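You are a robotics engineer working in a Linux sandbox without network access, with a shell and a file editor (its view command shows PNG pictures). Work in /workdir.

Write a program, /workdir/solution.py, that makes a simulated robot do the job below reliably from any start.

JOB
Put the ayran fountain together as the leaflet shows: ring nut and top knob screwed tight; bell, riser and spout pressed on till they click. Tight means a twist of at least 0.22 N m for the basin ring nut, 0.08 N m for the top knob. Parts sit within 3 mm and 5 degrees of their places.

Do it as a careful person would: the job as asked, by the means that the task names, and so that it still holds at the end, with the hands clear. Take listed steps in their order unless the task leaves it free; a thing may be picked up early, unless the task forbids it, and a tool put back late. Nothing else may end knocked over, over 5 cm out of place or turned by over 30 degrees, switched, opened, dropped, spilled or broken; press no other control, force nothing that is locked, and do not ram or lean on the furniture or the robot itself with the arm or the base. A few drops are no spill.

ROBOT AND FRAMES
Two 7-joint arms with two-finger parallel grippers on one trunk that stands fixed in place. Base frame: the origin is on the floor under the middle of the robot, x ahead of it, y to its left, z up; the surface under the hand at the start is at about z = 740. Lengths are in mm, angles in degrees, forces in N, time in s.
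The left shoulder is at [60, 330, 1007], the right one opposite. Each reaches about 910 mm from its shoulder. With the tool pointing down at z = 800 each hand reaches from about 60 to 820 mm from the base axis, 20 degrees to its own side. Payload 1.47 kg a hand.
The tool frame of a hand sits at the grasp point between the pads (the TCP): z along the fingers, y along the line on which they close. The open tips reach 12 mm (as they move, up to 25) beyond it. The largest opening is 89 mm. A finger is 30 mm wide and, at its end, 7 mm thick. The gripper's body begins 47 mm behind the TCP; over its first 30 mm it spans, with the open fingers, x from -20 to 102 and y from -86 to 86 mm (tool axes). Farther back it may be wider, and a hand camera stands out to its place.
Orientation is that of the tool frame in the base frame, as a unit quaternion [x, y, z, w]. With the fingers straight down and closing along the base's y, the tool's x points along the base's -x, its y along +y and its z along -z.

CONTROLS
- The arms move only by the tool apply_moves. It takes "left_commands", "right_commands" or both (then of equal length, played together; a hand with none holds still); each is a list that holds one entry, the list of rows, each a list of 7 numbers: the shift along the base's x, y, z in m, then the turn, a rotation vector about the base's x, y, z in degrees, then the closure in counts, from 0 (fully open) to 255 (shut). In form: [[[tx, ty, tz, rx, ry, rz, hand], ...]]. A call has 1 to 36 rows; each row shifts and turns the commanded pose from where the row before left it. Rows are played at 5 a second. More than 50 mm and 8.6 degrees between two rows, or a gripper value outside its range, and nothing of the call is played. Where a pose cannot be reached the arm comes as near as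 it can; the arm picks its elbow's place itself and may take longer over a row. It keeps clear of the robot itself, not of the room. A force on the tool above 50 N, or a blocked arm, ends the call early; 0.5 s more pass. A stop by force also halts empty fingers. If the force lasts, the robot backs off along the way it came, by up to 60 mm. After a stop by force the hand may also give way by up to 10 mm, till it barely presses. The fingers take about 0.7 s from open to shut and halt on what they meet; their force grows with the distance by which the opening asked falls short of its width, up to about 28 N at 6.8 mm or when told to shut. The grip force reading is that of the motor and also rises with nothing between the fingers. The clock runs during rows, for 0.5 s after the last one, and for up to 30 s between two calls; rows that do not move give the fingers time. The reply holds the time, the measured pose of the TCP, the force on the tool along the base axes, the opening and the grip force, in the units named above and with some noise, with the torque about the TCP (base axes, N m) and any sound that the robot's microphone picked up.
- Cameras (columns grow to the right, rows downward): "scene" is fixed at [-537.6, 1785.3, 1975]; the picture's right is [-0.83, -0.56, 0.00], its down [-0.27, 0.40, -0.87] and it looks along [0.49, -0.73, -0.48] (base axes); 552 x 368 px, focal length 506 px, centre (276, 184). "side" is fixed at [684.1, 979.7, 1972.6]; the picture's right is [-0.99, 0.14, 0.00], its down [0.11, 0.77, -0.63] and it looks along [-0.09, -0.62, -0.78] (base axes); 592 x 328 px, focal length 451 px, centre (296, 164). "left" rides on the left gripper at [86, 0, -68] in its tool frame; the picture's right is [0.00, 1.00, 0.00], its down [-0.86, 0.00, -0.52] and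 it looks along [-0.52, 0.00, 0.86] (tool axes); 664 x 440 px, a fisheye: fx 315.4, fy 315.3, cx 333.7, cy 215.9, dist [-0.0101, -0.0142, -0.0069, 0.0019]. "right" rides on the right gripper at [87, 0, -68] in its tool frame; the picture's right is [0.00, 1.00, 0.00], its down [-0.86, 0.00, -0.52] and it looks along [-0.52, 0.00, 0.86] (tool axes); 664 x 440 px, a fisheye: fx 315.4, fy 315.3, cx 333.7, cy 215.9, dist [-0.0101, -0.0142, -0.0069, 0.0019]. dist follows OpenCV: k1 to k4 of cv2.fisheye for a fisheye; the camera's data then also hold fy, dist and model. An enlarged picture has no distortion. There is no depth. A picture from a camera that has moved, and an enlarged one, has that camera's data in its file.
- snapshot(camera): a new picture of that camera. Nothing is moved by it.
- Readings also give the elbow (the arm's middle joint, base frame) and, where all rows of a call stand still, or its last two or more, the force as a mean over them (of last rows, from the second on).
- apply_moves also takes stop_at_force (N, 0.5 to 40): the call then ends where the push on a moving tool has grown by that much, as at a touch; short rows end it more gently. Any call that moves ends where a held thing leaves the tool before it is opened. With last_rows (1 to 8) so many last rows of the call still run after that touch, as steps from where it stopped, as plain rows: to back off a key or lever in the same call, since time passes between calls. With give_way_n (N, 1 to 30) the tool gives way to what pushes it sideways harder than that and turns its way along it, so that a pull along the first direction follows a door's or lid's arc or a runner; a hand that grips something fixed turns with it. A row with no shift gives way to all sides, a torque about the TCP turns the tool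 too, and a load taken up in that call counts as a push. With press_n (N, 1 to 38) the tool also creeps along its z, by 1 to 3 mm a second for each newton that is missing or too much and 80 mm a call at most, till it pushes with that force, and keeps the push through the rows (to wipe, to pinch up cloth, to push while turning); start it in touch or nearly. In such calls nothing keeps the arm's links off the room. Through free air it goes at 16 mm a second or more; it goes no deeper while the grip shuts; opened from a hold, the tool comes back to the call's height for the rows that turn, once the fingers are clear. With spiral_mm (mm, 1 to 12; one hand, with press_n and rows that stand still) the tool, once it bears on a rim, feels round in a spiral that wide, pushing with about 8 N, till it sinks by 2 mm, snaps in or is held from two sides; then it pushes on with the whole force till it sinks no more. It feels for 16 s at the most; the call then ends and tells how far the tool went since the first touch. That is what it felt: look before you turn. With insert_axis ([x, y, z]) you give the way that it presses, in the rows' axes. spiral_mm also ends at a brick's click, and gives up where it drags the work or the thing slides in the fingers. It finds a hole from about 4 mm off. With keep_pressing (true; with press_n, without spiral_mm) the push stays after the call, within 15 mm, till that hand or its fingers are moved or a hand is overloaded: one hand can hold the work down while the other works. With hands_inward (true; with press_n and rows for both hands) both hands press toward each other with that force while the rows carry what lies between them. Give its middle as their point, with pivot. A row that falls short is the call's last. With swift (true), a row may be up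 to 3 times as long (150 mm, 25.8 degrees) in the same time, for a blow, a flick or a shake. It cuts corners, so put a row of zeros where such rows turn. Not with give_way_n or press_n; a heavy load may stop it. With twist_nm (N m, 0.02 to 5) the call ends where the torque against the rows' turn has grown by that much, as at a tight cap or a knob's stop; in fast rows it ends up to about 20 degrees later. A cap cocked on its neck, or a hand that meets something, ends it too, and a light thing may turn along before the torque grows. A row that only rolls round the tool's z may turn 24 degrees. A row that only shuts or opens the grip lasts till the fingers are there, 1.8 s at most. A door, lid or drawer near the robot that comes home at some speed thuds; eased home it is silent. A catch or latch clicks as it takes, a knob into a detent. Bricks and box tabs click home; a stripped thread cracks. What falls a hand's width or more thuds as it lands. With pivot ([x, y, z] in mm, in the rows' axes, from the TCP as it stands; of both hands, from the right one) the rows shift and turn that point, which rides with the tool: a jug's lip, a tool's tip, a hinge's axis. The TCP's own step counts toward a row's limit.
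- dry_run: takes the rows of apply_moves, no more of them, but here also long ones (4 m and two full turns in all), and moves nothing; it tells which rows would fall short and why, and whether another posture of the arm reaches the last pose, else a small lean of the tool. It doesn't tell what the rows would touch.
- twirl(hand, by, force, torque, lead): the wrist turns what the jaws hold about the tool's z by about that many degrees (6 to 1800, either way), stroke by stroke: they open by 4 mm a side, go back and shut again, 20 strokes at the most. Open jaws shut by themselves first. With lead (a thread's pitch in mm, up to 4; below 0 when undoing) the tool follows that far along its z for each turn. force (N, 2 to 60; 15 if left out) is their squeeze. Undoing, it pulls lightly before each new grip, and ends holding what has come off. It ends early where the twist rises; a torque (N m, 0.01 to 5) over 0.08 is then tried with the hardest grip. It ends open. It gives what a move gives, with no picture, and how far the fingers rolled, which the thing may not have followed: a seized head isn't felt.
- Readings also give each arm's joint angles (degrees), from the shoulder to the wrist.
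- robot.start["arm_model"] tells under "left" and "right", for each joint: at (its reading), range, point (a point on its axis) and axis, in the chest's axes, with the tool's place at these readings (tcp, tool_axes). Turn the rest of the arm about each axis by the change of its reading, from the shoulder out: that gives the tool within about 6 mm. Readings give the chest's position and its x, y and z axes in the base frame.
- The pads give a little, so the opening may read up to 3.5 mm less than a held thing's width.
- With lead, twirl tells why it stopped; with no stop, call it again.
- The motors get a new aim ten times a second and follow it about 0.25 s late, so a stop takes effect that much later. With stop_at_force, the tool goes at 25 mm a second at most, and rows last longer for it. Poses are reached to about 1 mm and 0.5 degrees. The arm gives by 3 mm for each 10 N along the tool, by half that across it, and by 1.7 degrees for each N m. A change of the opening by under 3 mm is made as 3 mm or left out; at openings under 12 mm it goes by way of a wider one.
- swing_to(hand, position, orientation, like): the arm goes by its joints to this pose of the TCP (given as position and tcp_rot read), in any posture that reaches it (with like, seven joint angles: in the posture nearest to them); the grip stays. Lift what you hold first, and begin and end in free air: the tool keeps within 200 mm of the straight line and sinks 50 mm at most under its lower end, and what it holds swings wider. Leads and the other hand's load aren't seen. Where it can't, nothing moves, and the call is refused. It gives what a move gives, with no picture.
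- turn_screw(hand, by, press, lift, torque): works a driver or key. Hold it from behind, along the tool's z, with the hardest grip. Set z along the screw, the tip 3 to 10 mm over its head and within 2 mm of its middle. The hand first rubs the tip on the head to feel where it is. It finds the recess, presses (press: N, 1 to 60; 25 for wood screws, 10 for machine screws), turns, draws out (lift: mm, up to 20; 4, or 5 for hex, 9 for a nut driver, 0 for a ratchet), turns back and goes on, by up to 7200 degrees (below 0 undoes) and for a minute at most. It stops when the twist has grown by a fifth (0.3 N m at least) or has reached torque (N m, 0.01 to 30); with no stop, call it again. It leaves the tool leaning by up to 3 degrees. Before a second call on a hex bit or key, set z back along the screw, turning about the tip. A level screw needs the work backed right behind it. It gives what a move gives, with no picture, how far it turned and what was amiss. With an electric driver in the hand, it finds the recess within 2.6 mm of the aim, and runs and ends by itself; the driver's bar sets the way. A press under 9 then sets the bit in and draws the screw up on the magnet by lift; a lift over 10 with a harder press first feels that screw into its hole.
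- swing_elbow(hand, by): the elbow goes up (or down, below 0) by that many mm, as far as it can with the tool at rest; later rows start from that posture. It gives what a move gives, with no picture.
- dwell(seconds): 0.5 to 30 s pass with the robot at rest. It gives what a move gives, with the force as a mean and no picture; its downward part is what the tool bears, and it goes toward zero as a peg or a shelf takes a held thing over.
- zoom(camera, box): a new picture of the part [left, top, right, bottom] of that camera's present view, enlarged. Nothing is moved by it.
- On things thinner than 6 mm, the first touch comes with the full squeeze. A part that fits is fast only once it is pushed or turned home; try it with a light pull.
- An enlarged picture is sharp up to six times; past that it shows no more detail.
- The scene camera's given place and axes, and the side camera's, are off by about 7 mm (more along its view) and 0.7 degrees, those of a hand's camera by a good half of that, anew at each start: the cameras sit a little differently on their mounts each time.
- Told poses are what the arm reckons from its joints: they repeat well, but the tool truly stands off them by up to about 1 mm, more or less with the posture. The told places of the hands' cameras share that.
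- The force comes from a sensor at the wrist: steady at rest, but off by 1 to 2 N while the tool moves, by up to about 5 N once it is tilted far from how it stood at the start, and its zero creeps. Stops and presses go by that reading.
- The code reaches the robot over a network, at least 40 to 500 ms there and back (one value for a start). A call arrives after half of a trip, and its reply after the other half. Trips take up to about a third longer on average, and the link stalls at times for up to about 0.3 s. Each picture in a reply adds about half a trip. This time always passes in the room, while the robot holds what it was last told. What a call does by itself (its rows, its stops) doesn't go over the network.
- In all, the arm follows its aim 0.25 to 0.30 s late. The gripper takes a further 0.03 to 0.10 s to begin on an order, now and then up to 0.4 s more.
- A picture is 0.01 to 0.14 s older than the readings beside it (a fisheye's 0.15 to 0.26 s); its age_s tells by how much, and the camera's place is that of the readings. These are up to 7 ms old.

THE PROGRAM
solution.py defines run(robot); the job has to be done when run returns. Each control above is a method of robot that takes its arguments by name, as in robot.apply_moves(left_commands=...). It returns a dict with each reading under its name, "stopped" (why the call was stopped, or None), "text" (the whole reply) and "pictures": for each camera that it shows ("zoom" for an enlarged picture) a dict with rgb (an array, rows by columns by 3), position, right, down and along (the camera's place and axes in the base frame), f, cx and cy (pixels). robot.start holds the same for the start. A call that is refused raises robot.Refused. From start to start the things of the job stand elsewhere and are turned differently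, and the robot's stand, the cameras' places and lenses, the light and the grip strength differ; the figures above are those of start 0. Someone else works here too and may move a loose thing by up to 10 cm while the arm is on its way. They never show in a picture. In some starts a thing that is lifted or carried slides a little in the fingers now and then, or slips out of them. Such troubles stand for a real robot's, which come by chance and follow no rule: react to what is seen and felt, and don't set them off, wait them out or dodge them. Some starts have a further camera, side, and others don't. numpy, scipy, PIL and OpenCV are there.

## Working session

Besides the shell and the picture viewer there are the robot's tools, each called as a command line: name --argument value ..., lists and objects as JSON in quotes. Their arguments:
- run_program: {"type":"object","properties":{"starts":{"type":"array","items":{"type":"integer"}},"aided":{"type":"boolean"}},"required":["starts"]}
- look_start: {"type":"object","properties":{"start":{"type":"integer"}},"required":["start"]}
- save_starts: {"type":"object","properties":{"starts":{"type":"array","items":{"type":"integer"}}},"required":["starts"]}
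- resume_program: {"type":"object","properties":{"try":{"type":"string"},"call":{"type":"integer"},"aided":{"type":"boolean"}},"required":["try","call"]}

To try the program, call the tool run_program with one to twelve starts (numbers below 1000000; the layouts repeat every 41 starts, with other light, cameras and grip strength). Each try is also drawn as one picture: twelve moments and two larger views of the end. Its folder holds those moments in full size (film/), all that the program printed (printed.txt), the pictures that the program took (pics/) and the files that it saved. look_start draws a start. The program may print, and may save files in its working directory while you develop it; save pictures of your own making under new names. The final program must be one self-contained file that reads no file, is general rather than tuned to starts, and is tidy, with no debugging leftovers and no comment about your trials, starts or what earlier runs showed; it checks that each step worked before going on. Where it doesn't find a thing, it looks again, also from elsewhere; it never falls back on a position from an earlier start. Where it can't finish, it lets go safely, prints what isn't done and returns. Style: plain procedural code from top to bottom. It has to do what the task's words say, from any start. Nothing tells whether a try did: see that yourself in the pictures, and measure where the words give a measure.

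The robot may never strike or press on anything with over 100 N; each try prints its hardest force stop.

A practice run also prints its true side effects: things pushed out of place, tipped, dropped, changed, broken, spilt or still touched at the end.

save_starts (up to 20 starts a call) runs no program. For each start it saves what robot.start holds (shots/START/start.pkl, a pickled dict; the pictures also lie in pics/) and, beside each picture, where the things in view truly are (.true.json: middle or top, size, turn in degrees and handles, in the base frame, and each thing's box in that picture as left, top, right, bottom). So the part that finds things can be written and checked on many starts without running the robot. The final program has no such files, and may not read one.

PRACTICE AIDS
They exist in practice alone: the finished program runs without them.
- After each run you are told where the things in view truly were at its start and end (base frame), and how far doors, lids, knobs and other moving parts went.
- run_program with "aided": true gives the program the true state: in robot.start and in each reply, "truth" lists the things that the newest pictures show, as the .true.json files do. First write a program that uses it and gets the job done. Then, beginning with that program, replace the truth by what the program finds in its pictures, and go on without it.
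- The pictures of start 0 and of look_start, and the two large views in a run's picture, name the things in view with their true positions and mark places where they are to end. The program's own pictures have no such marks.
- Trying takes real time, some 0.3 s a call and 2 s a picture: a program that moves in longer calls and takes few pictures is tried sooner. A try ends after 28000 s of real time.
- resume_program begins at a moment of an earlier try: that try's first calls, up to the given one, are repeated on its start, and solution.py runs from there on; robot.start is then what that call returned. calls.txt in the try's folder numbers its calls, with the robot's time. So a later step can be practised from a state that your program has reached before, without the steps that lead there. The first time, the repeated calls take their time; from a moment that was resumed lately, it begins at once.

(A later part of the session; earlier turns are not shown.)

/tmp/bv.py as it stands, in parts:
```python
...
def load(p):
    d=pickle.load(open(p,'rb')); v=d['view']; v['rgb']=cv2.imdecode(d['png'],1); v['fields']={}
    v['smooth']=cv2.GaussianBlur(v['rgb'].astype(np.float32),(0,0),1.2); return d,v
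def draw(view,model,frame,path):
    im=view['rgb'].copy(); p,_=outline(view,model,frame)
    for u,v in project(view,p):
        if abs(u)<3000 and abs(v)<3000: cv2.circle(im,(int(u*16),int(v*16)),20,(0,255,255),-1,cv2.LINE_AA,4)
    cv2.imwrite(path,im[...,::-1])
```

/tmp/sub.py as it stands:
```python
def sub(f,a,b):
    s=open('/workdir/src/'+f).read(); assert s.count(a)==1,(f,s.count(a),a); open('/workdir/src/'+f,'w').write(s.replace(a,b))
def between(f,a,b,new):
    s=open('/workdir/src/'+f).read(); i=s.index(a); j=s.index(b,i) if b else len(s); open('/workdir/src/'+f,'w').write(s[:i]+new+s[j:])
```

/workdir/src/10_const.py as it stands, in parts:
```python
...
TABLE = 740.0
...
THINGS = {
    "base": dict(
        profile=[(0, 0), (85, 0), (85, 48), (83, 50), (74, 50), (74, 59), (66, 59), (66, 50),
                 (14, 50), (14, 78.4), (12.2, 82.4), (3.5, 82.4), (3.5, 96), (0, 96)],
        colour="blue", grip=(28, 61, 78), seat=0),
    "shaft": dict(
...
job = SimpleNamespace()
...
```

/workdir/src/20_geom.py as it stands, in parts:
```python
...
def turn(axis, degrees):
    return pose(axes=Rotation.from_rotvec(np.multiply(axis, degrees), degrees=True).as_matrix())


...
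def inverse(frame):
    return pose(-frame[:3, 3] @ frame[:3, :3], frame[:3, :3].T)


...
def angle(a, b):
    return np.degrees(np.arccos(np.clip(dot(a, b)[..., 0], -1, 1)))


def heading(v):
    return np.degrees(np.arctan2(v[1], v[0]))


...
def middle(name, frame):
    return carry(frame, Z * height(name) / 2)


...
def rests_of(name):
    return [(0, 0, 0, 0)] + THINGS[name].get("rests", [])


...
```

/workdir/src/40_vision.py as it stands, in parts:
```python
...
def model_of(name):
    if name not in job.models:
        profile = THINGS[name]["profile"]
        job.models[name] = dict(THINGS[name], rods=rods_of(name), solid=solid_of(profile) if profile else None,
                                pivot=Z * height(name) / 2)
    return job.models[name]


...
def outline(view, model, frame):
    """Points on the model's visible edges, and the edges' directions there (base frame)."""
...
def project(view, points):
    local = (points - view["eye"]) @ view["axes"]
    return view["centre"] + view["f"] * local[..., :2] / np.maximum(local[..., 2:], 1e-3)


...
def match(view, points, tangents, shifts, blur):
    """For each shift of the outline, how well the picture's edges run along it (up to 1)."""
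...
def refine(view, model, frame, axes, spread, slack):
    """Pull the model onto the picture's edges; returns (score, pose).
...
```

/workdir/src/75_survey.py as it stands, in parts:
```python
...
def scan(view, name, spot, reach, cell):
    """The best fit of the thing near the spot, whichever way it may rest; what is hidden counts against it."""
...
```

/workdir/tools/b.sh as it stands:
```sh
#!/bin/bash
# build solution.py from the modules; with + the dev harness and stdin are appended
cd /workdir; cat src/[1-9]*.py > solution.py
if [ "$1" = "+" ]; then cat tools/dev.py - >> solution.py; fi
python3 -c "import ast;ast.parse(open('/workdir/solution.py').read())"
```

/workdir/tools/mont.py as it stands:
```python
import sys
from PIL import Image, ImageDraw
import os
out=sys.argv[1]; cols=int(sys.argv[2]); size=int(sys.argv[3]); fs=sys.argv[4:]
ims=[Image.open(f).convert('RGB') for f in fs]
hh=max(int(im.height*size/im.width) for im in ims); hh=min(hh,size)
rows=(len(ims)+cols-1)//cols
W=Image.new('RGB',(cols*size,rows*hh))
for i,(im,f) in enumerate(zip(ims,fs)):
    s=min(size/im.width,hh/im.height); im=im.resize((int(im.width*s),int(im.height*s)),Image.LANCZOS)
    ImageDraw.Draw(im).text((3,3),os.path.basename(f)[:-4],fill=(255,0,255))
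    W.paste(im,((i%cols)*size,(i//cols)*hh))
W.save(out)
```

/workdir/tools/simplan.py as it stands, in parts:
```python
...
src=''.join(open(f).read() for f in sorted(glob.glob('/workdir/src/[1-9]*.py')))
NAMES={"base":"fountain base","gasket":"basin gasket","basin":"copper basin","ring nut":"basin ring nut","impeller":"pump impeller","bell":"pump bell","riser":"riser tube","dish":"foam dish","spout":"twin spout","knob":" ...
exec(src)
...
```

```bash
cd /workdir; cat /tmp/bv.py; cat > /tmp/t_up.py <<'E'
exec(open('/tmp/bv.py').read())
import glob,time
tests=[('78',n) for n in (402,427,431)]+[('84',n) for n in (494,504,512,539,34,97,61,106)]+[('85',n) for n in range(198,209)]
k=0
for s,n in tests:
    for p in sorted(glob.glob('/workdir/runs/041_start%s/v_%03d_*.pkl'%(s,n))):
        d,view=load(p); name=d['name'][0]
        if name not in('spout','knob','impeller'): continue
        t=time.process_time()
        spot=np.r_[middle(name,d['found'])[:2],TABLE]
        sc,f=scan(view,name,spot,10,1)
        print(s,n,d['who'],name,'old %.2f new %.2f'%(d['score'],sc),'tilt %.0f'%angle(f[:3,2],Z),'head %.0f'%heading(f[:3,2]),middle(name,f).round(0),'%.1fs'%(time.process_time()-t),flush=True)
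        im=view['rgb'].copy(); pts,_=outline(view,model_of(name),f)
        for u,v in project(view,pts): cv2.circle(im,(int(u*16),int(v*16)),20,(0,255,255),-1,cv2.LINE_AA,4)
        cv2.putText(im,'%s %d %.2f'%(s,n,sc),(5,40),0,1.2,(255,0,255),2); cv2.imwrite('/tmp/up_%02d.png'%k,im[...,::-1]); k+=1
E
rm -f /tmp/up_*.png; tools/b.sh; python3 /tmp/t_up.py
```

```text
import pickle,sys,cv2,numpy as np
sys.path.insert(0,'/workdir')
import solution as S
from solution import *
job.models={};job.clouds={}
def load(p):
    d=pickle.load(open(p,'rb')); v=d['view']; v['rgb']=cv2.imdecode(d['png'],1); v['fields']={}
    v['smooth']=cv2.GaussianBlur(v['rgb'].astype(np.float32),(0,0),1.2); return d,v
def draw(view,model,frame,path):
    im=view['rgb'].copy(); p,_=outline(view,model,frame)
    for u,v in project(view,p):
        if abs(u)<3000 and abs(v)<3000: cv2.circle(im,(int(u*16),int(v*16)),20,(0,255,255),-1,cv2.LINE_AA,4)
    cv2.imwrite(path,im[...,::-1])
78 402 scan spout old 0.29 new 0.84 tilt 135 head -92 [401. -23. 754.] 6.2s
78 427 scan spout old 0.55 new 0.88 tilt 135 head -92 [401. -23. 754.] 6.3s
78 431 look_closely spout old 0.21 new 0.74 tilt 135 head -90 [402. -23. 754.] 7.7s
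84 494 scan knob old 0.46 new 0.62 tilt 125 head 8 [474.  26. 750.] 3.2s
84 504 scan knob old 0.45 new 0.68 tilt 125 head 8 [475.  23. 750.] 2.9s
84 512 look_closely knob old 0.33 new 0.83 tilt 125 head 9 [475.  24. 750.] 3.9s
84 539 look_closely knob old 0.29 new 0.88 tilt 125 head 9 [475.  24. 749.] 3.9s
84 34 scan knob old 0.35 new 0.57 tilt 90 head 108 [498. 139. 751.] 3.0s
84 97 scan knob old 0.36 new 0.57 tilt 90 head 110 [497. 140. 751.] 2.8s
84 61 look_closely knob old 0.31 new 0.72 tilt 90 head 108 [497. 140. 751.] 3.9s
84 106 look_closely knob old 0.40 new 0.67 tilt 90 head 110 [496. 140. 751.] 4.0s
85 198 scan impeller old 0.16 new 0.21 tilt 90 head 37 [432. 190. 754.] 3.2s
85 201 scan impeller old 0.15 new 0.51 tilt 126 head 56 [423. 198. 752.] 3.1s
85 204 scan impeller old 0.23 new 0.50 tilt 126 head 56 [423. 198. 752.] 3.0s
85 208 scan impeller old 0.16 new 0.51 tilt 126 head 57 [423. 199. 752.] 3.1s
```

```bash
cd /workdir; python3 tools/mont.py /tmp/m.png 5 330 /tmp/up_*.png
```

```text
(no output)
```

View /tmp/m.png

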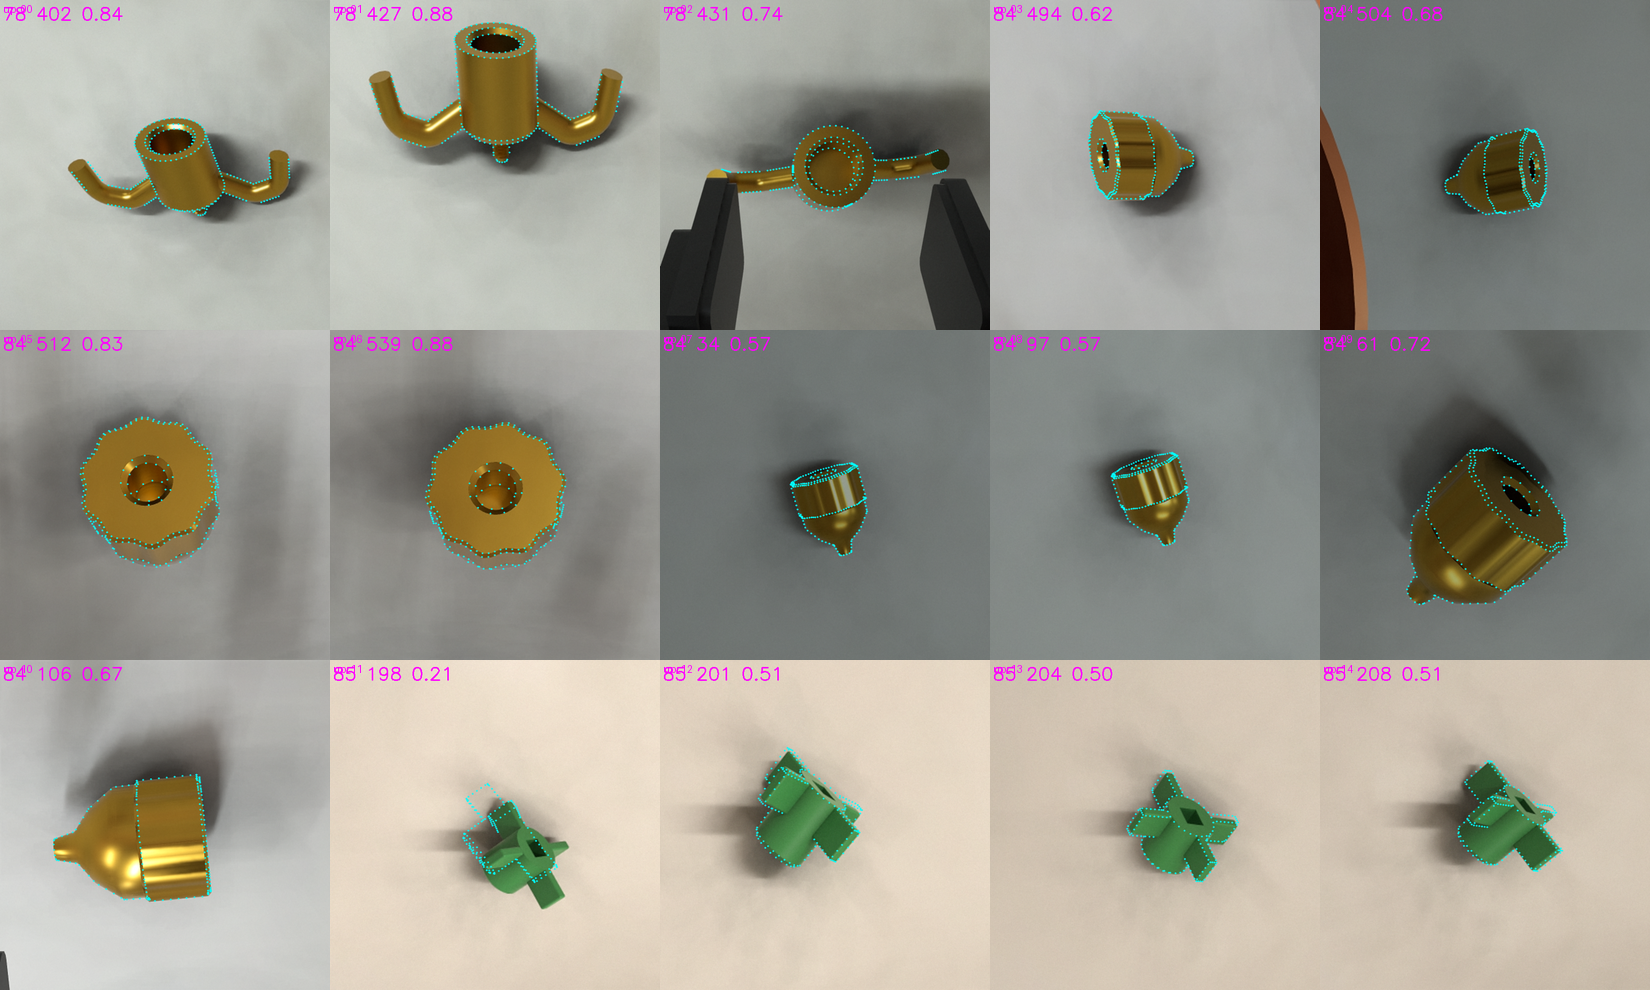

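```bash
cd /workdir; python3 - <<'E'
import cv2,numpy as np
ims=[cv2.imread('/tmp/up_%02d.png'%k) for k in (12,13,14)]
out=[cv2.resize(im[170:520,160:510],(600,600),interpolation=cv2.INTER_CUBIC) for im in ims]
print(ims[0].shape)
cv2.imwrite('/tmp/m.png',np.hstack(out))
E
```

```text
(664, 664, 3)
```

View /tmp/m.png

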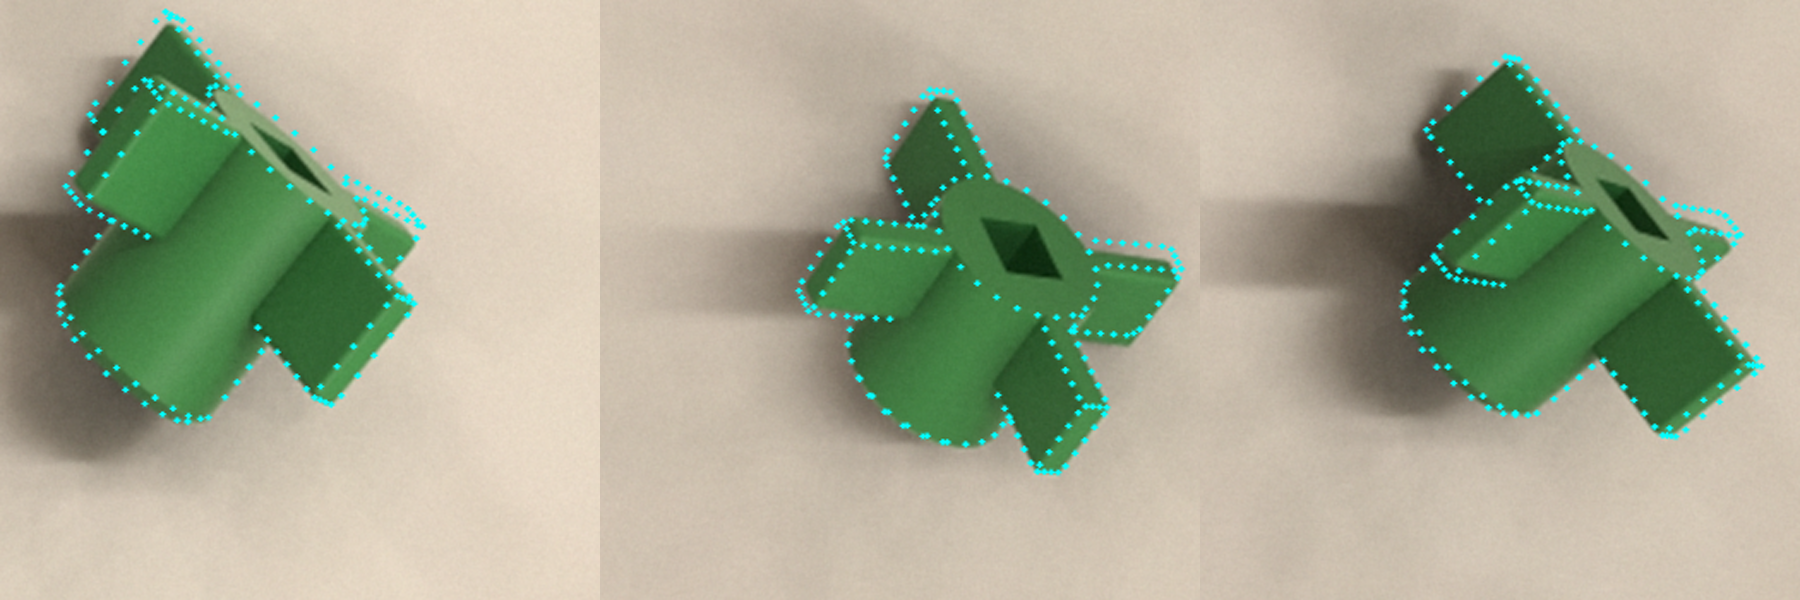

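```bash
cd /workdir; cat > /tmp/t_imp.py <<'E'
exec(open('/tmp/bv.py').read())
import glob,time,random
views=[]
for n in (201,204,208):
    for p in glob.glob('/workdir/runs/041_start85/v_%03d_*.pkl'%n):
        d,view=load(p)
        if d['name'][0]=='impeller': views.append([view,scan(view,'impeller',np.array([423,198,TABLE]),6,1)[1],'up'])
for p in sorted(glob.glob('/workdir/runs/041_start*/v_*.pkl')):
    d=pickle.load(open(p,'rb'))
    if d['name']==['impeller'] and d['who'] in('look_closely','look_in_hand') and d['score']>0.4 and len(views)<13 and random.Random(p).random()<0.45:
        d,view=load(p); views.append([view,d['found'],d['who']])
def setm(q):
    R,t,z0,z1,r,c,H,h=q
    T=THINGS['impeller']
    T['profile']=[(0,0),(r,0),(r,H-c),(r-c,H),(0,H)] if c>0.05 else [(0,0),(r,0),(r,H),(0,H)]
    T['rods']=[((h,-h,z),(h,h,z),0) for z in(-0.1,H+0.1)]+[((R,-t,z),(R,t,z),0) for z in (z0,z1)]+[((9,y,z),(R,y,z),0) for y in(-t,t) for z in(z0,z1)]+[((R,y,z0),(R,y,z1),0) for y in(-t,t)]
    T['fins']=[(R-.2,t-.2,z1-.2),(t-.2,R-.2,z1-.2)]
    job.models.clear()
def ev(q,keep=False):
    setm(q); sc=[]
    for v in views:
        s,f=refine(v[0],model_of('impeller'),v[1],np.eye(3),(3,3,3,3,3,3),0.7); sc.append(s)
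        if keep: v[1]=f
    return np.array(sc)
q=np.array([19,1.5,0,8.7,8.5,1,18,3.4]); w=np.array([3]*3+[1]*(len(views)-3))
best=ev(q,True); print(best.round(2),[v[2][:9] for v in views])
for step in (0.5,0.5,0.25,0.12):
    for i in range(len(q)):
        if i==6: continue
        for sgn in (1,-1):
            while True:
                q2=q.copy(); q2[i]+=sgn*step*(0.5 if i in(1,7,4) else 1)
                if q2[5]<0: break
                s=ev(q2)
                if s@w>best@w: q,best=q2,s
                else: break
    best=ev(q,True); print(q.round(2),best.round(2),flush=True)
for v in views[:3]: print(angle(v[1][:3,2],Z).round(1),v[1][2,3].round(1),(inverse(turn(Z,heading(v[1][:3,2])))@v[1])[1,:2])
for k,v in enumerate(views[:6]): draw(v[0],model_of('impeller'),v[1],'/tmp/im_%d.png'%k)
E
python3 /tmp/t_imp.py; python3 tools/mont.py /tmp/m.png 3 560 /tmp/im_[0-5].png
```

```text
[0.63 0.73 0.68 0.79 0.85 0.77 0.8  0.8  0.78 0.74 0.78 0.8  0.81] ['up', 'up', 'up', 'look_clos', 'look_in_h', 'look_in_h', 'look_in_h', 'look_in_h', 'look_clos', 'look_clos', 'look_clos', 'look_in_h', 'look_in_h']
[18.5   1.25  0.    8.7   8.25  1.   18.    3.15] [0.83 0.8  0.79 0.75 0.83 0.74 0.8  0.72 0.77 0.79 0.8  0.76 0.75]
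[18.5   1.25  0.    8.7   8.25  1.   18.    3.15] [0.83 0.79 0.8  0.74 0.79 0.74 0.8  0.73 0.76 0.78 0.8  0.74 0.77]
[18.5   1.38  0.    8.7   8.25  1.   18.    3.15] [0.81 0.77 0.79 0.8  0.84 0.75 0.8  0.74 0.77 0.76 0.81 0.77 0.76]
[18.5   1.32  0.    8.82  8.31  1.   18.    3.15] [0.81 0.79 0.83 0.79 0.85 0.75 0.79 0.73 0.77 0.77 0.81 0.76 0.8 ]
123.5 761.1 [0.70764748 0.70656566]
123.7 760.0 [0.70849554 0.70571529]
123.6 759.6 [0.71255987 0.70161131]
```

View /tmp/m.png

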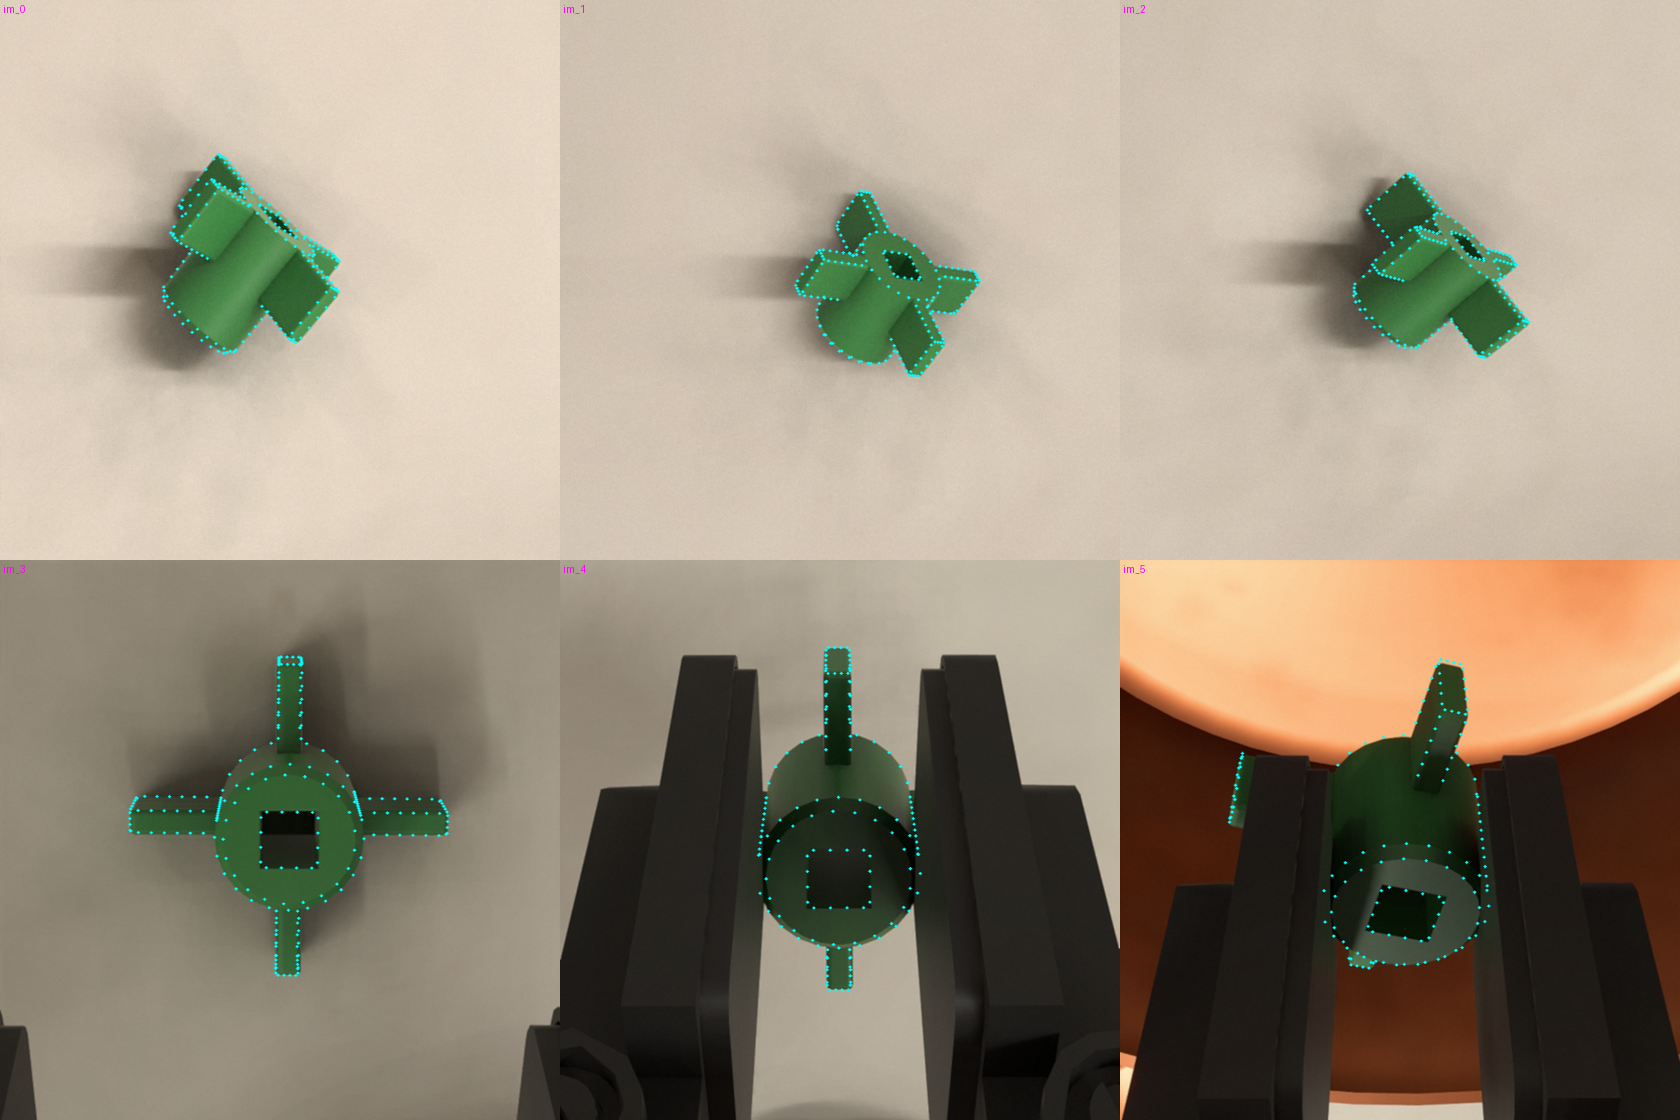

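```bash
cd /workdir; sed -i 's/^q=np.array(\[19,1.5,0,8.7,8.5,1,18,3.4\])/q=np.array([19,1.3,1,9,8.5,1,18,3.25])/; s/if i==6: continue/if i in(4,6): continue/' /tmp/t_imp.py; python3 /tmp/t_imp.py; grep -h "pump impeller" shots/0/pics/*.true.json | head -1 | cut -c1-100; python3 - <<'E'
import json,glob
for f in glob.glob('/workdir/shots/0/pics/*.true.json'):
    t=json.load(open(f)); t=t.get('things',t) if isinstance(t,dict) else t
    for x in t:
        if 'impeller' in x['name']: print(x)
E
```

```text
[0.5  0.64 0.55 0.75 0.81 0.75 0.78 0.78 0.74 0.74 0.76 0.79 0.78] ['up', 'up', 'up', 'look_clos', 'look_in_h', 'look_in_h', 'look_in_h', 'look_in_h', 'look_clos', 'look_clos', 'look_clos', 'look_in_h', 'look_in_h']
[18.5   1.3   0.    9.    8.5   1.   18.    3.25] [0.82 0.78 0.78 0.71 0.79 0.69 0.78 0.8  0.75 0.74 0.76 0.71 0.79]
[19.    1.3   0.    9.    8.5   1.   18.    3.25] [0.83 0.81 0.81 0.75 0.8  0.76 0.81 0.8  0.79 0.79 0.81 0.78 0.78]
[19.    1.3   0.    9.    8.5   1.   18.    3.25] [0.83 0.82 0.81 0.75 0.8  0.76 0.81 0.8  0.79 0.8  0.81 0.78 0.78]
[19.    1.36  0.    9.    8.5   1.   18.    3.25] [0.84 0.8  0.81 0.77 0.84 0.75 0.81 0.82 0.79 0.78 0.82 0.79 0.8 ]
123.4 753.2 [0.70947681 0.70472878]
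123.3 751.8 [0.70870542 0.70550452]
123.5 752.7 [0.71129933 0.70288922]
{"time_s": 0.0, "things": [{"name": "fountain base", "centre": [687.0, 117.0, 788.0], "size": [170.0
{'name': 'pump impeller', 'centre': [331.0, 254.0, 749.0], 'size': [38.0, 38.0, 18.0], 'yaw': -152.0, 'tilt': 0, 'foot_top_z': [740.0, 758.0], 'box': [367, 212, 377, 222]}
{'name': 'pump impeller', 'centre': [331.0, 254.0, 749.0], 'size': [38.0, 38.0, 18.0], 'yaw': -152.0, 'tilt': 0, 'foot_top_z': [740.0, 758.0], 'box': [297, 234, 306, 240]}
{'name': 'pump impeller', 'centre': [331.0, 254.0, 749.0], 'size': [38.0, 38.0, 18.0], 'yaw': -152.0, 'tilt': 0, 'foot_top_z': [740.0, 758.0], 'box': [591, 74, 614, 103]}
{'name': 'pump impeller', 'centre': [331.0, 254.0, 749.0], 'size': [38.0, 38.0, 18.0], 'yaw': -152.0, 'tilt': 0, 'foot_top_z': [740.0, 758.0], 'box': [386, 20, 421, 50]}
```

```bash
cd /workdir; python3 - <<'E'
exec(open('/tmp/sub.py').read())
between('10_const.py','''        rods=[((3.4, -3.4, 18.1)''','''    "bell": dict(''','''        rods=[((3.25, -3.25, z), (3.25, 3.25, z), 0) for z in (-0.1, 18.1)]
        + [((19, -1.35, z), (19, 1.35, z), 0) for z in (0, 9)]
        + [((9, y, z), (19, y, z), 0) for y in (-1.35, 1.35) for z in (0, 9)]
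        + [((19, y, 0), (19, y, 9), 0) for y in (-1.35, 1.35)],
        fins=[(18.8, 1.15, 8.8), (1.15, 18.8, 8.8)], fold=4, colour="green", grip=(17, 8.7, 17),
        seat=82.5, host="base", entry=13.5,
        rests=[(45, 90, 14.4, 25), (45, 123.4, 17, 36), (45, 179.5, 18, 123.4)],
        purchase=(29, (-9.5, 9.5, 0), (-9.5, 9.5, 9))),
''')
E
tools/b.sh
cat > /tmp/t_reg.py <<'E'
exec(open('/tmp/bv.py').read())
import glob,time,random
part=int(sys.argv[1]); files=sorted(glob.glob('/workdir/runs/041_start*/v_*.pkl'))
for p in files[part::2]:
    d=pickle.load(open(p,'rb'))
    if len(d['name'])!=1 or d['who'] not in('scan','look_closely') or 'rests' not in THINGS[d['name'][0]]: continue
    name=d['name'][0]
    if d['who']=='scan' and random.Random(p).random()<0.55: continue
    d,view=load(p); spot=np.r_[middle(name,d['found'])[:2],TABLE]
    # best score per rest
    res=[]
    keep=THINGS[name]['rests']
    for rest in rests_of(name):
        S.rests_of=lambda n,r=rest:[r]
        res.append(S.scan(view,name,spot,10,1)[0])
    print(p.split('/')[-2][4:],p.split('/')[-1],d['who'][:4],name.replace(' ','_'),'%.2f'%d['score'],'%.0f'%angle(d['found'][:3,2],Z),*['%.2f'%r for r in res],flush=True)
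E
(OMP_NUM_THREADS=1 timeout 570 python3 /tmp/t_reg.py 0 > /tmp/r0.txt 2>&1 & OMP_NUM_THREADS=1 timeout 570 python3 /tmp/t_reg.py 1 > /tmp/r1.txt 2>&1; wait); wc -l /tmp/r0.txt /tmp/r1.txt; head -5 /tmp/r0.txt
```

```text
  133 /tmp/r0.txt
  135 /tmp/r1.txt
  268 total
start115 v_018_10.pkl scan ring_nut 0.22 0 0.19 0.17
start115 v_020_12.pkl scan bell 0.88 0 0.89 0.21 0.24 0.29
start115 v_026_16.pkl scan riser 0.79 97 0.12 0.79
start115 v_034_20.pkl scan ring_nut 0.79 0 0.78 0.22
start115 v_135_40.pkl look ring_nut 0.80 0 0.78 0.20
```

```bash
cd /workdir; cat /tmp/r0.txt /tmp/r1.txt | python3 -c "
import sys,collections,numpy as np
st=collections.defaultdict(list)
for l in sys.stdin:
    a=l.split(); name=a[3]; old=float(a[4]); sc=np.array(a[6:],float); o=np.argsort(-sc)
    if sc[o[0]]>0.3 and (sc[o[0]]<0.56 or sc[o[1]]>0.45 or o[0]>(name in('spout','knob','riser'))) or old>sc.max()+0.08: print(l.strip())
    if sc[o[0]]>0.5: st[name,a[2]].append((sc[o[0]],sc[o[1]]))
for k,v in sorted(st.items()): v=np.array(v); print(k,len(v),'true min %.2f med %.2f'%(v[:,0].min(),np.median(v[:,0])),'2nd max %.2f'%v[:,1].max())
"
```

```text
start115 v_566_92.pkl look knob 0.71 0 0.00 0.00 0.00
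start115 v_888_106.pkl look knob 0.72 0 0.00 0.00 0.00
start47 v_135_43.pkl look knob 0.64 90 0.27 0.53 0.28
start47 v_418_101.pkl look knob 0.86 0 0.86 0.32 0.47
start54 v_016_8.pkl scan spout 0.54 90 0.23 0.52 0.43
start57 v_025_14.pkl scan bell 0.10 0 0.11 0.36 0.15 0.15
start57 v_324_84.pkl look spout 0.77 90 0.21 0.60 0.21
start57 v_377_92.pkl look knob 0.82 90 0.48 0.81 0.33
start57 v_407_98.pkl look knob 0.88 0 0.88 0.34 0.50
start61 v_032_17.pkl scan impeller 0.77 0 0.79 0.23 0.20 0.48
start61 v_297_75.pkl look knob 0.75 90 0.35 0.64 0.30
start67 v_060_25.pkl look riser 0.56 97 0.10 0.46
start67 v_210_57.pkl look riser 0.65 97 0.16 0.54
start67 v_328_79.pkl look knob 0.70 90 0.37 0.60 0.32
start70 v_180_51.pkl look impeller 0.86 0 0.87 0.33 0.19 0.47
start78 v_431_122.pkl look spout 0.21 90 0.27 0.21 0.74
start78 v_470_134.pkl look spout 0.21 90 0.29 0.22 0.67
start78 v_491_142.pkl scan spout 0.31 90 0.23 0.30 0.78
start78 v_499_144.pkl look spout 0.24 90 0.24 0.21 0.68
start78 v_539_160.pkl scan spout 0.54 90 0.25 0.55 0.88
start78 v_544_162.pkl look spout 0.23 90 0.28 0.24 0.70
start78 v_616_188.pkl look spout 0.23 90 0.26 0.22 0.78
start84 v_087_36.pkl scan riser 0.55 96 0.09 0.55
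start84 v_147_62.pkl scan knob 0.34 0 0.34 0.51 0.38
start84 v_247_88.pkl scan riser 0.51 96 0.09 0.51
start84 v_512_146.pkl look knob 0.33 90 0.41 0.35 0.83
start84 v_539_154.pkl look knob 0.29 90 0.40 0.31 0.88
start84 v_566_162.pkl look knob 0.34 90 0.38 0.37 0.84
start84 v_585_168.pkl scan knob 0.40 90 0.41 0.53 0.69
start84 v_593_170.pkl look knob 0.32 90 0.39 0.37 0.84
start84 v_612_176.pkl scan knob 0.43 0 0.43 0.48 0.59
start84 v_620_178.pkl look knob 0.34 90 0.41 0.36 0.83
start85 v_204_70.pkl scan impeller 0.23 0 0.24 0.33 0.72 0.24
start85 v_240_82.pkl scan impeller 0.15 0 0.14 0.16 0.77 0.16
start85 v_247_84.pkl scan impeller 0.16 0 0.15 0.24 0.69 0.14
start85 v_360_122.pkl scan impeller 0.23 0 0.25 0.31 0.74 0.19
start85 v_403_136.pkl scan impeller 0.14 0 0.20 0.27 0.79 0.19
start85 v_474_160.pkl scan impeller 0.17 0 0.16 0.23 0.75 0.14
start85 v_481_162.pkl scan impeller 0.18 0 0.15 0.25 0.78 0.14
start115 v_017_9.pkl scan knob 0.47 0 0.46 0.70 0.34
start115 v_037_21.pkl look impeller 0.83 0 0.77 0.27 0.14 0.57
start115 v_340_83.pkl look knob 0.88 0 0.87 0.30 0.47
start115 v_721_97.pkl look knob 0.72 0 0.00 0.00 0.00
start115 v_741_101.pkl look knob 0.70 0 0.00 0.00 0.00
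start50 v_271_70.pkl look spout 0.54 90 0.28 0.54 0.31
start50 v_322_78.pkl look knob 0.76 90 0.32 0.65 0.30
start54 v_338_81.pkl look knob 0.88 0 0.88 0.31 0.46
start67 v_033_18.pkl scan impeller 0.78 0 0.78 0.28 0.36 0.52
start67 v_213_58.pkl look riser 0.76 97 0.08 0.61
start70 v_057_24.pkl look riser 0.60 96 0.10 0.39
start70 v_341_82.pkl look knob 0.77 90 0.30 0.67 0.29
start70 v_371_88.pkl look knob 0.87 0 0.87 0.32 0.50
start78 v_402_113.pkl scan spout 0.29 90 0.23 0.31 0.84
start78 v_427_121.pkl scan spout 0.55 90 0.25 0.55 0.88
start78 v_441_125.pkl scan spout 0.29 90 0.22 0.28 0.85
start78 v_451_129.pkl scan spout 0.27 90 0.22 0.25 0.67
start78 v_466_133.pkl scan spout 0.54 90 0.22 0.53 0.87
start78 v_509_147.pkl scan spout 0.19 0 0.23 0.30 0.83
start78 v_588_179.pkl look spout 0.24 90 0.25 0.23 0.78
start78 v_626_191.pkl scan spout 0.31 90 0.23 0.31 0.85
start78 v_644_197.pkl look spout 0.24 90 0.27 0.22 0.72
start81 v_140_39.pkl look impeller 0.84 0 0.84 0.30 0.22 0.48
start81 v_328_77.pkl look knob 0.90 0 0.90 0.33 0.48
start84 v_023_13.pkl scan riser 0.52 96 0.12 0.52
start84 v_084_33.pkl scan ring_nut 0.33 0 0.36 0.18
start84 v_132_55.pkl scan riser 0.49 96 0.06 0.49
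start84 v_142_59.pkl scan impeller 0.78 0 0.79 0.19 0.15 0.50
start84 v_522_149.pkl scan knob 0.47 90 0.45 0.48 0.74
start84 v_549_157.pkl scan knob 0.45 90 0.44 0.46 0.61
start84 v_648_187.pkl look knob 0.31 90 0.35 0.35 0.85
start85 v_208_71.pkl scan impeller 0.16 0 0.14 0.26 0.76 0.14
start85 v_279_95.pkl scan impeller 0.15 0 0.14 0.25 0.65 0.15
start85 v_315_107.pkl scan impeller 0.20 0 0.15 0.23 0.81 0.15
start85 v_321_109.pkl scan impeller 0.19 0 0.24 0.32 0.74 0.14
start85 v_357_121.pkl scan impeller 0.14 0 0.15 0.22 0.59 0.16
start85 v_393_133.pkl scan impeller 0.17 0 0.15 0.21 0.80 0.21
('bell', 'look') 15 true min 0.65 med 0.75 2nd max 0.29
('bell', 'scan') 8 true min 0.80 med 0.83 2nd max 0.34
('impeller', 'look') 15 true min 0.76 med 0.82 2nd max 0.57
('impeller', 'scan') 20 true min 0.59 med 0.78 2nd max 0.52
('knob', 'look') 35 true min 0.53 med 0.82 2nd max 0.50
('knob', 'scan') 18 true min 0.51 med 0.66 2nd max 0.53
('ring_nut', 'look') 15 true min 0.67 med 0.78 2nd max 0.23
('ring_nut', 'scan') 8 true min 0.62 med 0.78 2nd max 0.38
('riser', 'look') 17 true min 0.54 med 0.71 2nd max 0.19
('riser', 'scan') 11 true min 0.51 med 0.72 2nd max 0.12
('spout', 'look') 21 true min 0.54 med 0.76 2nd max 0.39
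('spout', 'scan') 25 true min 0.52 med 0.80 2nd max 0.55
```

```bash
cd /workdir; cat runs/041_start*/log.txt | grep FIT | python3 -c "
import sys,re,collections,numpy as np
st=collections.defaultdict(list)
for l in sys.stdin:
    m=re.match(r'(\d+) FIT (\w+) (\[.*?\]) ([\d.-]+)',l)
    if m and m[2]!='scan': st[m[2],m[3]].append(float(m[4]))
for k,v in sorted(st.items()):
    v=np.sort(v); print(k,len(v),v[:7] if k[0]!='look_in_hand' else np.percentile(v,[5,25,50]).round(2),'med %.2f'%np.median(v))
"
```

```text
('calibrate', '[]') 24 [0.88 0.9  0.9  0.9  0.9  0.91 0.91] med 0.94
('check_seat', "['basin']") 12 [0.86 0.87 0.87 0.88 0.88 0.88 0.89] med 0.89
('check_seat', "['bell']") 11 [0.82 0.83 0.83 0.84 0.85 0.85 0.85] med 0.85
('check_seat', "['dish']") 11 [0.77 0.84 0.84 0.85 0.86 0.86 0.87] med 0.86
('check_seat', "['gasket']") 12 [0.94 0.94 0.95 0.95 0.95 0.95 0.96] med 0.95
('check_seat', "['impeller']") 11 [0.56 0.69 0.78 0.82 0.84 0.87 0.87] med 0.87
('check_seat', "['knob']") 11 [0.58 0.59 0.59 0.66 0.66 0.7  0.7 ] med 0.70
('check_seat', "['ring nut']") 12 [0.78 0.8  0.81 0.83 0.84 0.84 0.84] med 0.84
('check_seat', "['riser']") 11 [0.83 0.85 0.86 0.87 0.87 0.87 0.88] med 0.87
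('check_seat', "['spout']") 10 [0.6  0.63 0.85 0.85 0.85 0.85 0.86] med 0.85
('hand_over', "['knob']") 10 [0.82 0.83 0.84 0.84 0.84 0.85 0.86] med 0.84
('hand_over', "['riser']") 11 [0.85 0.86 0.86 0.87 0.87 0.87 0.88] med 0.87
('hand_over', "['spout']") 10 [0.55 0.62 0.86 0.86 0.88 0.89 0.9 ] med 0.89
('look_at_host', "['base']") 47 [0.68 0.71 0.73 0.74 0.75 0.75 0.76] med 0.81
('look_at_host', "['bell']") 11 [0.84 0.84 0.85 0.85 0.86 0.86 0.86] med 0.86
('look_at_host', "['impeller']") 11 [0.44 0.71 0.79 0.79 0.8  0.8  0.81] med 0.80
('look_at_host', "['riser']") 21 [0.57 0.57 0.58 0.62 0.62 0.63 0.65] med 0.75
('look_at_host', "['spout']") 9 [0.58 0.61 0.82 0.83 0.83 0.85 0.85] med 0.83
('look_at_shaft', "['shaft']") 12 [0.74 0.75 0.75 0.76 0.79 0.8  0.81] med 0.81
('look_closely', "['base']") 16 [0.58 0.81 0.81 0.82 0.83 0.85 0.85] med 0.85
('look_closely', "['basin']") 12 [0.81 0.86 0.87 0.88 0.88 0.88 0.9 ] med 0.89
('look_closely', "['bell']") 15 [0.67 0.68 0.72 0.74 0.74 0.75 0.76] med 0.76
('look_closely', "['dish']") 25 [0.76 0.78 0.8  0.81 0.84 0.84 0.84] med 0.86
('look_closely', "['gasket']") 13 [0.93 0.94 0.94 0.95 0.95 0.96 0.96] med 0.96
('look_closely', "['impeller']") 15 [0.74 0.75 0.75 0.76 0.78 0.79 0.8 ] med 0.81
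('look_closely', "['knob']") 39 [0.29 0.31 0.31 0.32 0.33 0.34 0.34] med 0.75
('look_closely', "['ring nut']") 15 [0.67 0.72 0.74 0.75 0.76 0.77 0.78] med 0.80
('look_closely', "['riser']") 19 [0.56 0.6  0.6  0.62 0.63 0.65 0.67] med 0.72
('look_closely', "['spout']") 21 [0.21 0.21 0.23 0.23 0.24 0.24 0.24] med 0.76
('look_in_hand', "['basin']") 24 [0.21 0.27 0.49] med 0.49
('look_in_hand', "['bell']") 30 [0.77 0.82 0.85] med 0.85
('look_in_hand', "['dish']") 44 [0.75 0.78 0.81] med 0.81
('look_in_hand', "['gasket']") 26 [0.77 0.84 0.87] med 0.87
('look_in_hand', "['impeller']") 28 [0.6  0.71 0.74] med 0.74
('look_in_hand', "['knob']") 70 [0.69 0.75 0.83] med 0.83
('look_in_hand', "['ring nut']") 26 [0.68 0.72 0.74] med 0.74
('look_in_hand', "['riser']") 56 [0.55 0.7  0.76] med 0.76
('look_in_hand', "['spout']") 46 [0.56 0.73 0.79] med 0.79
```

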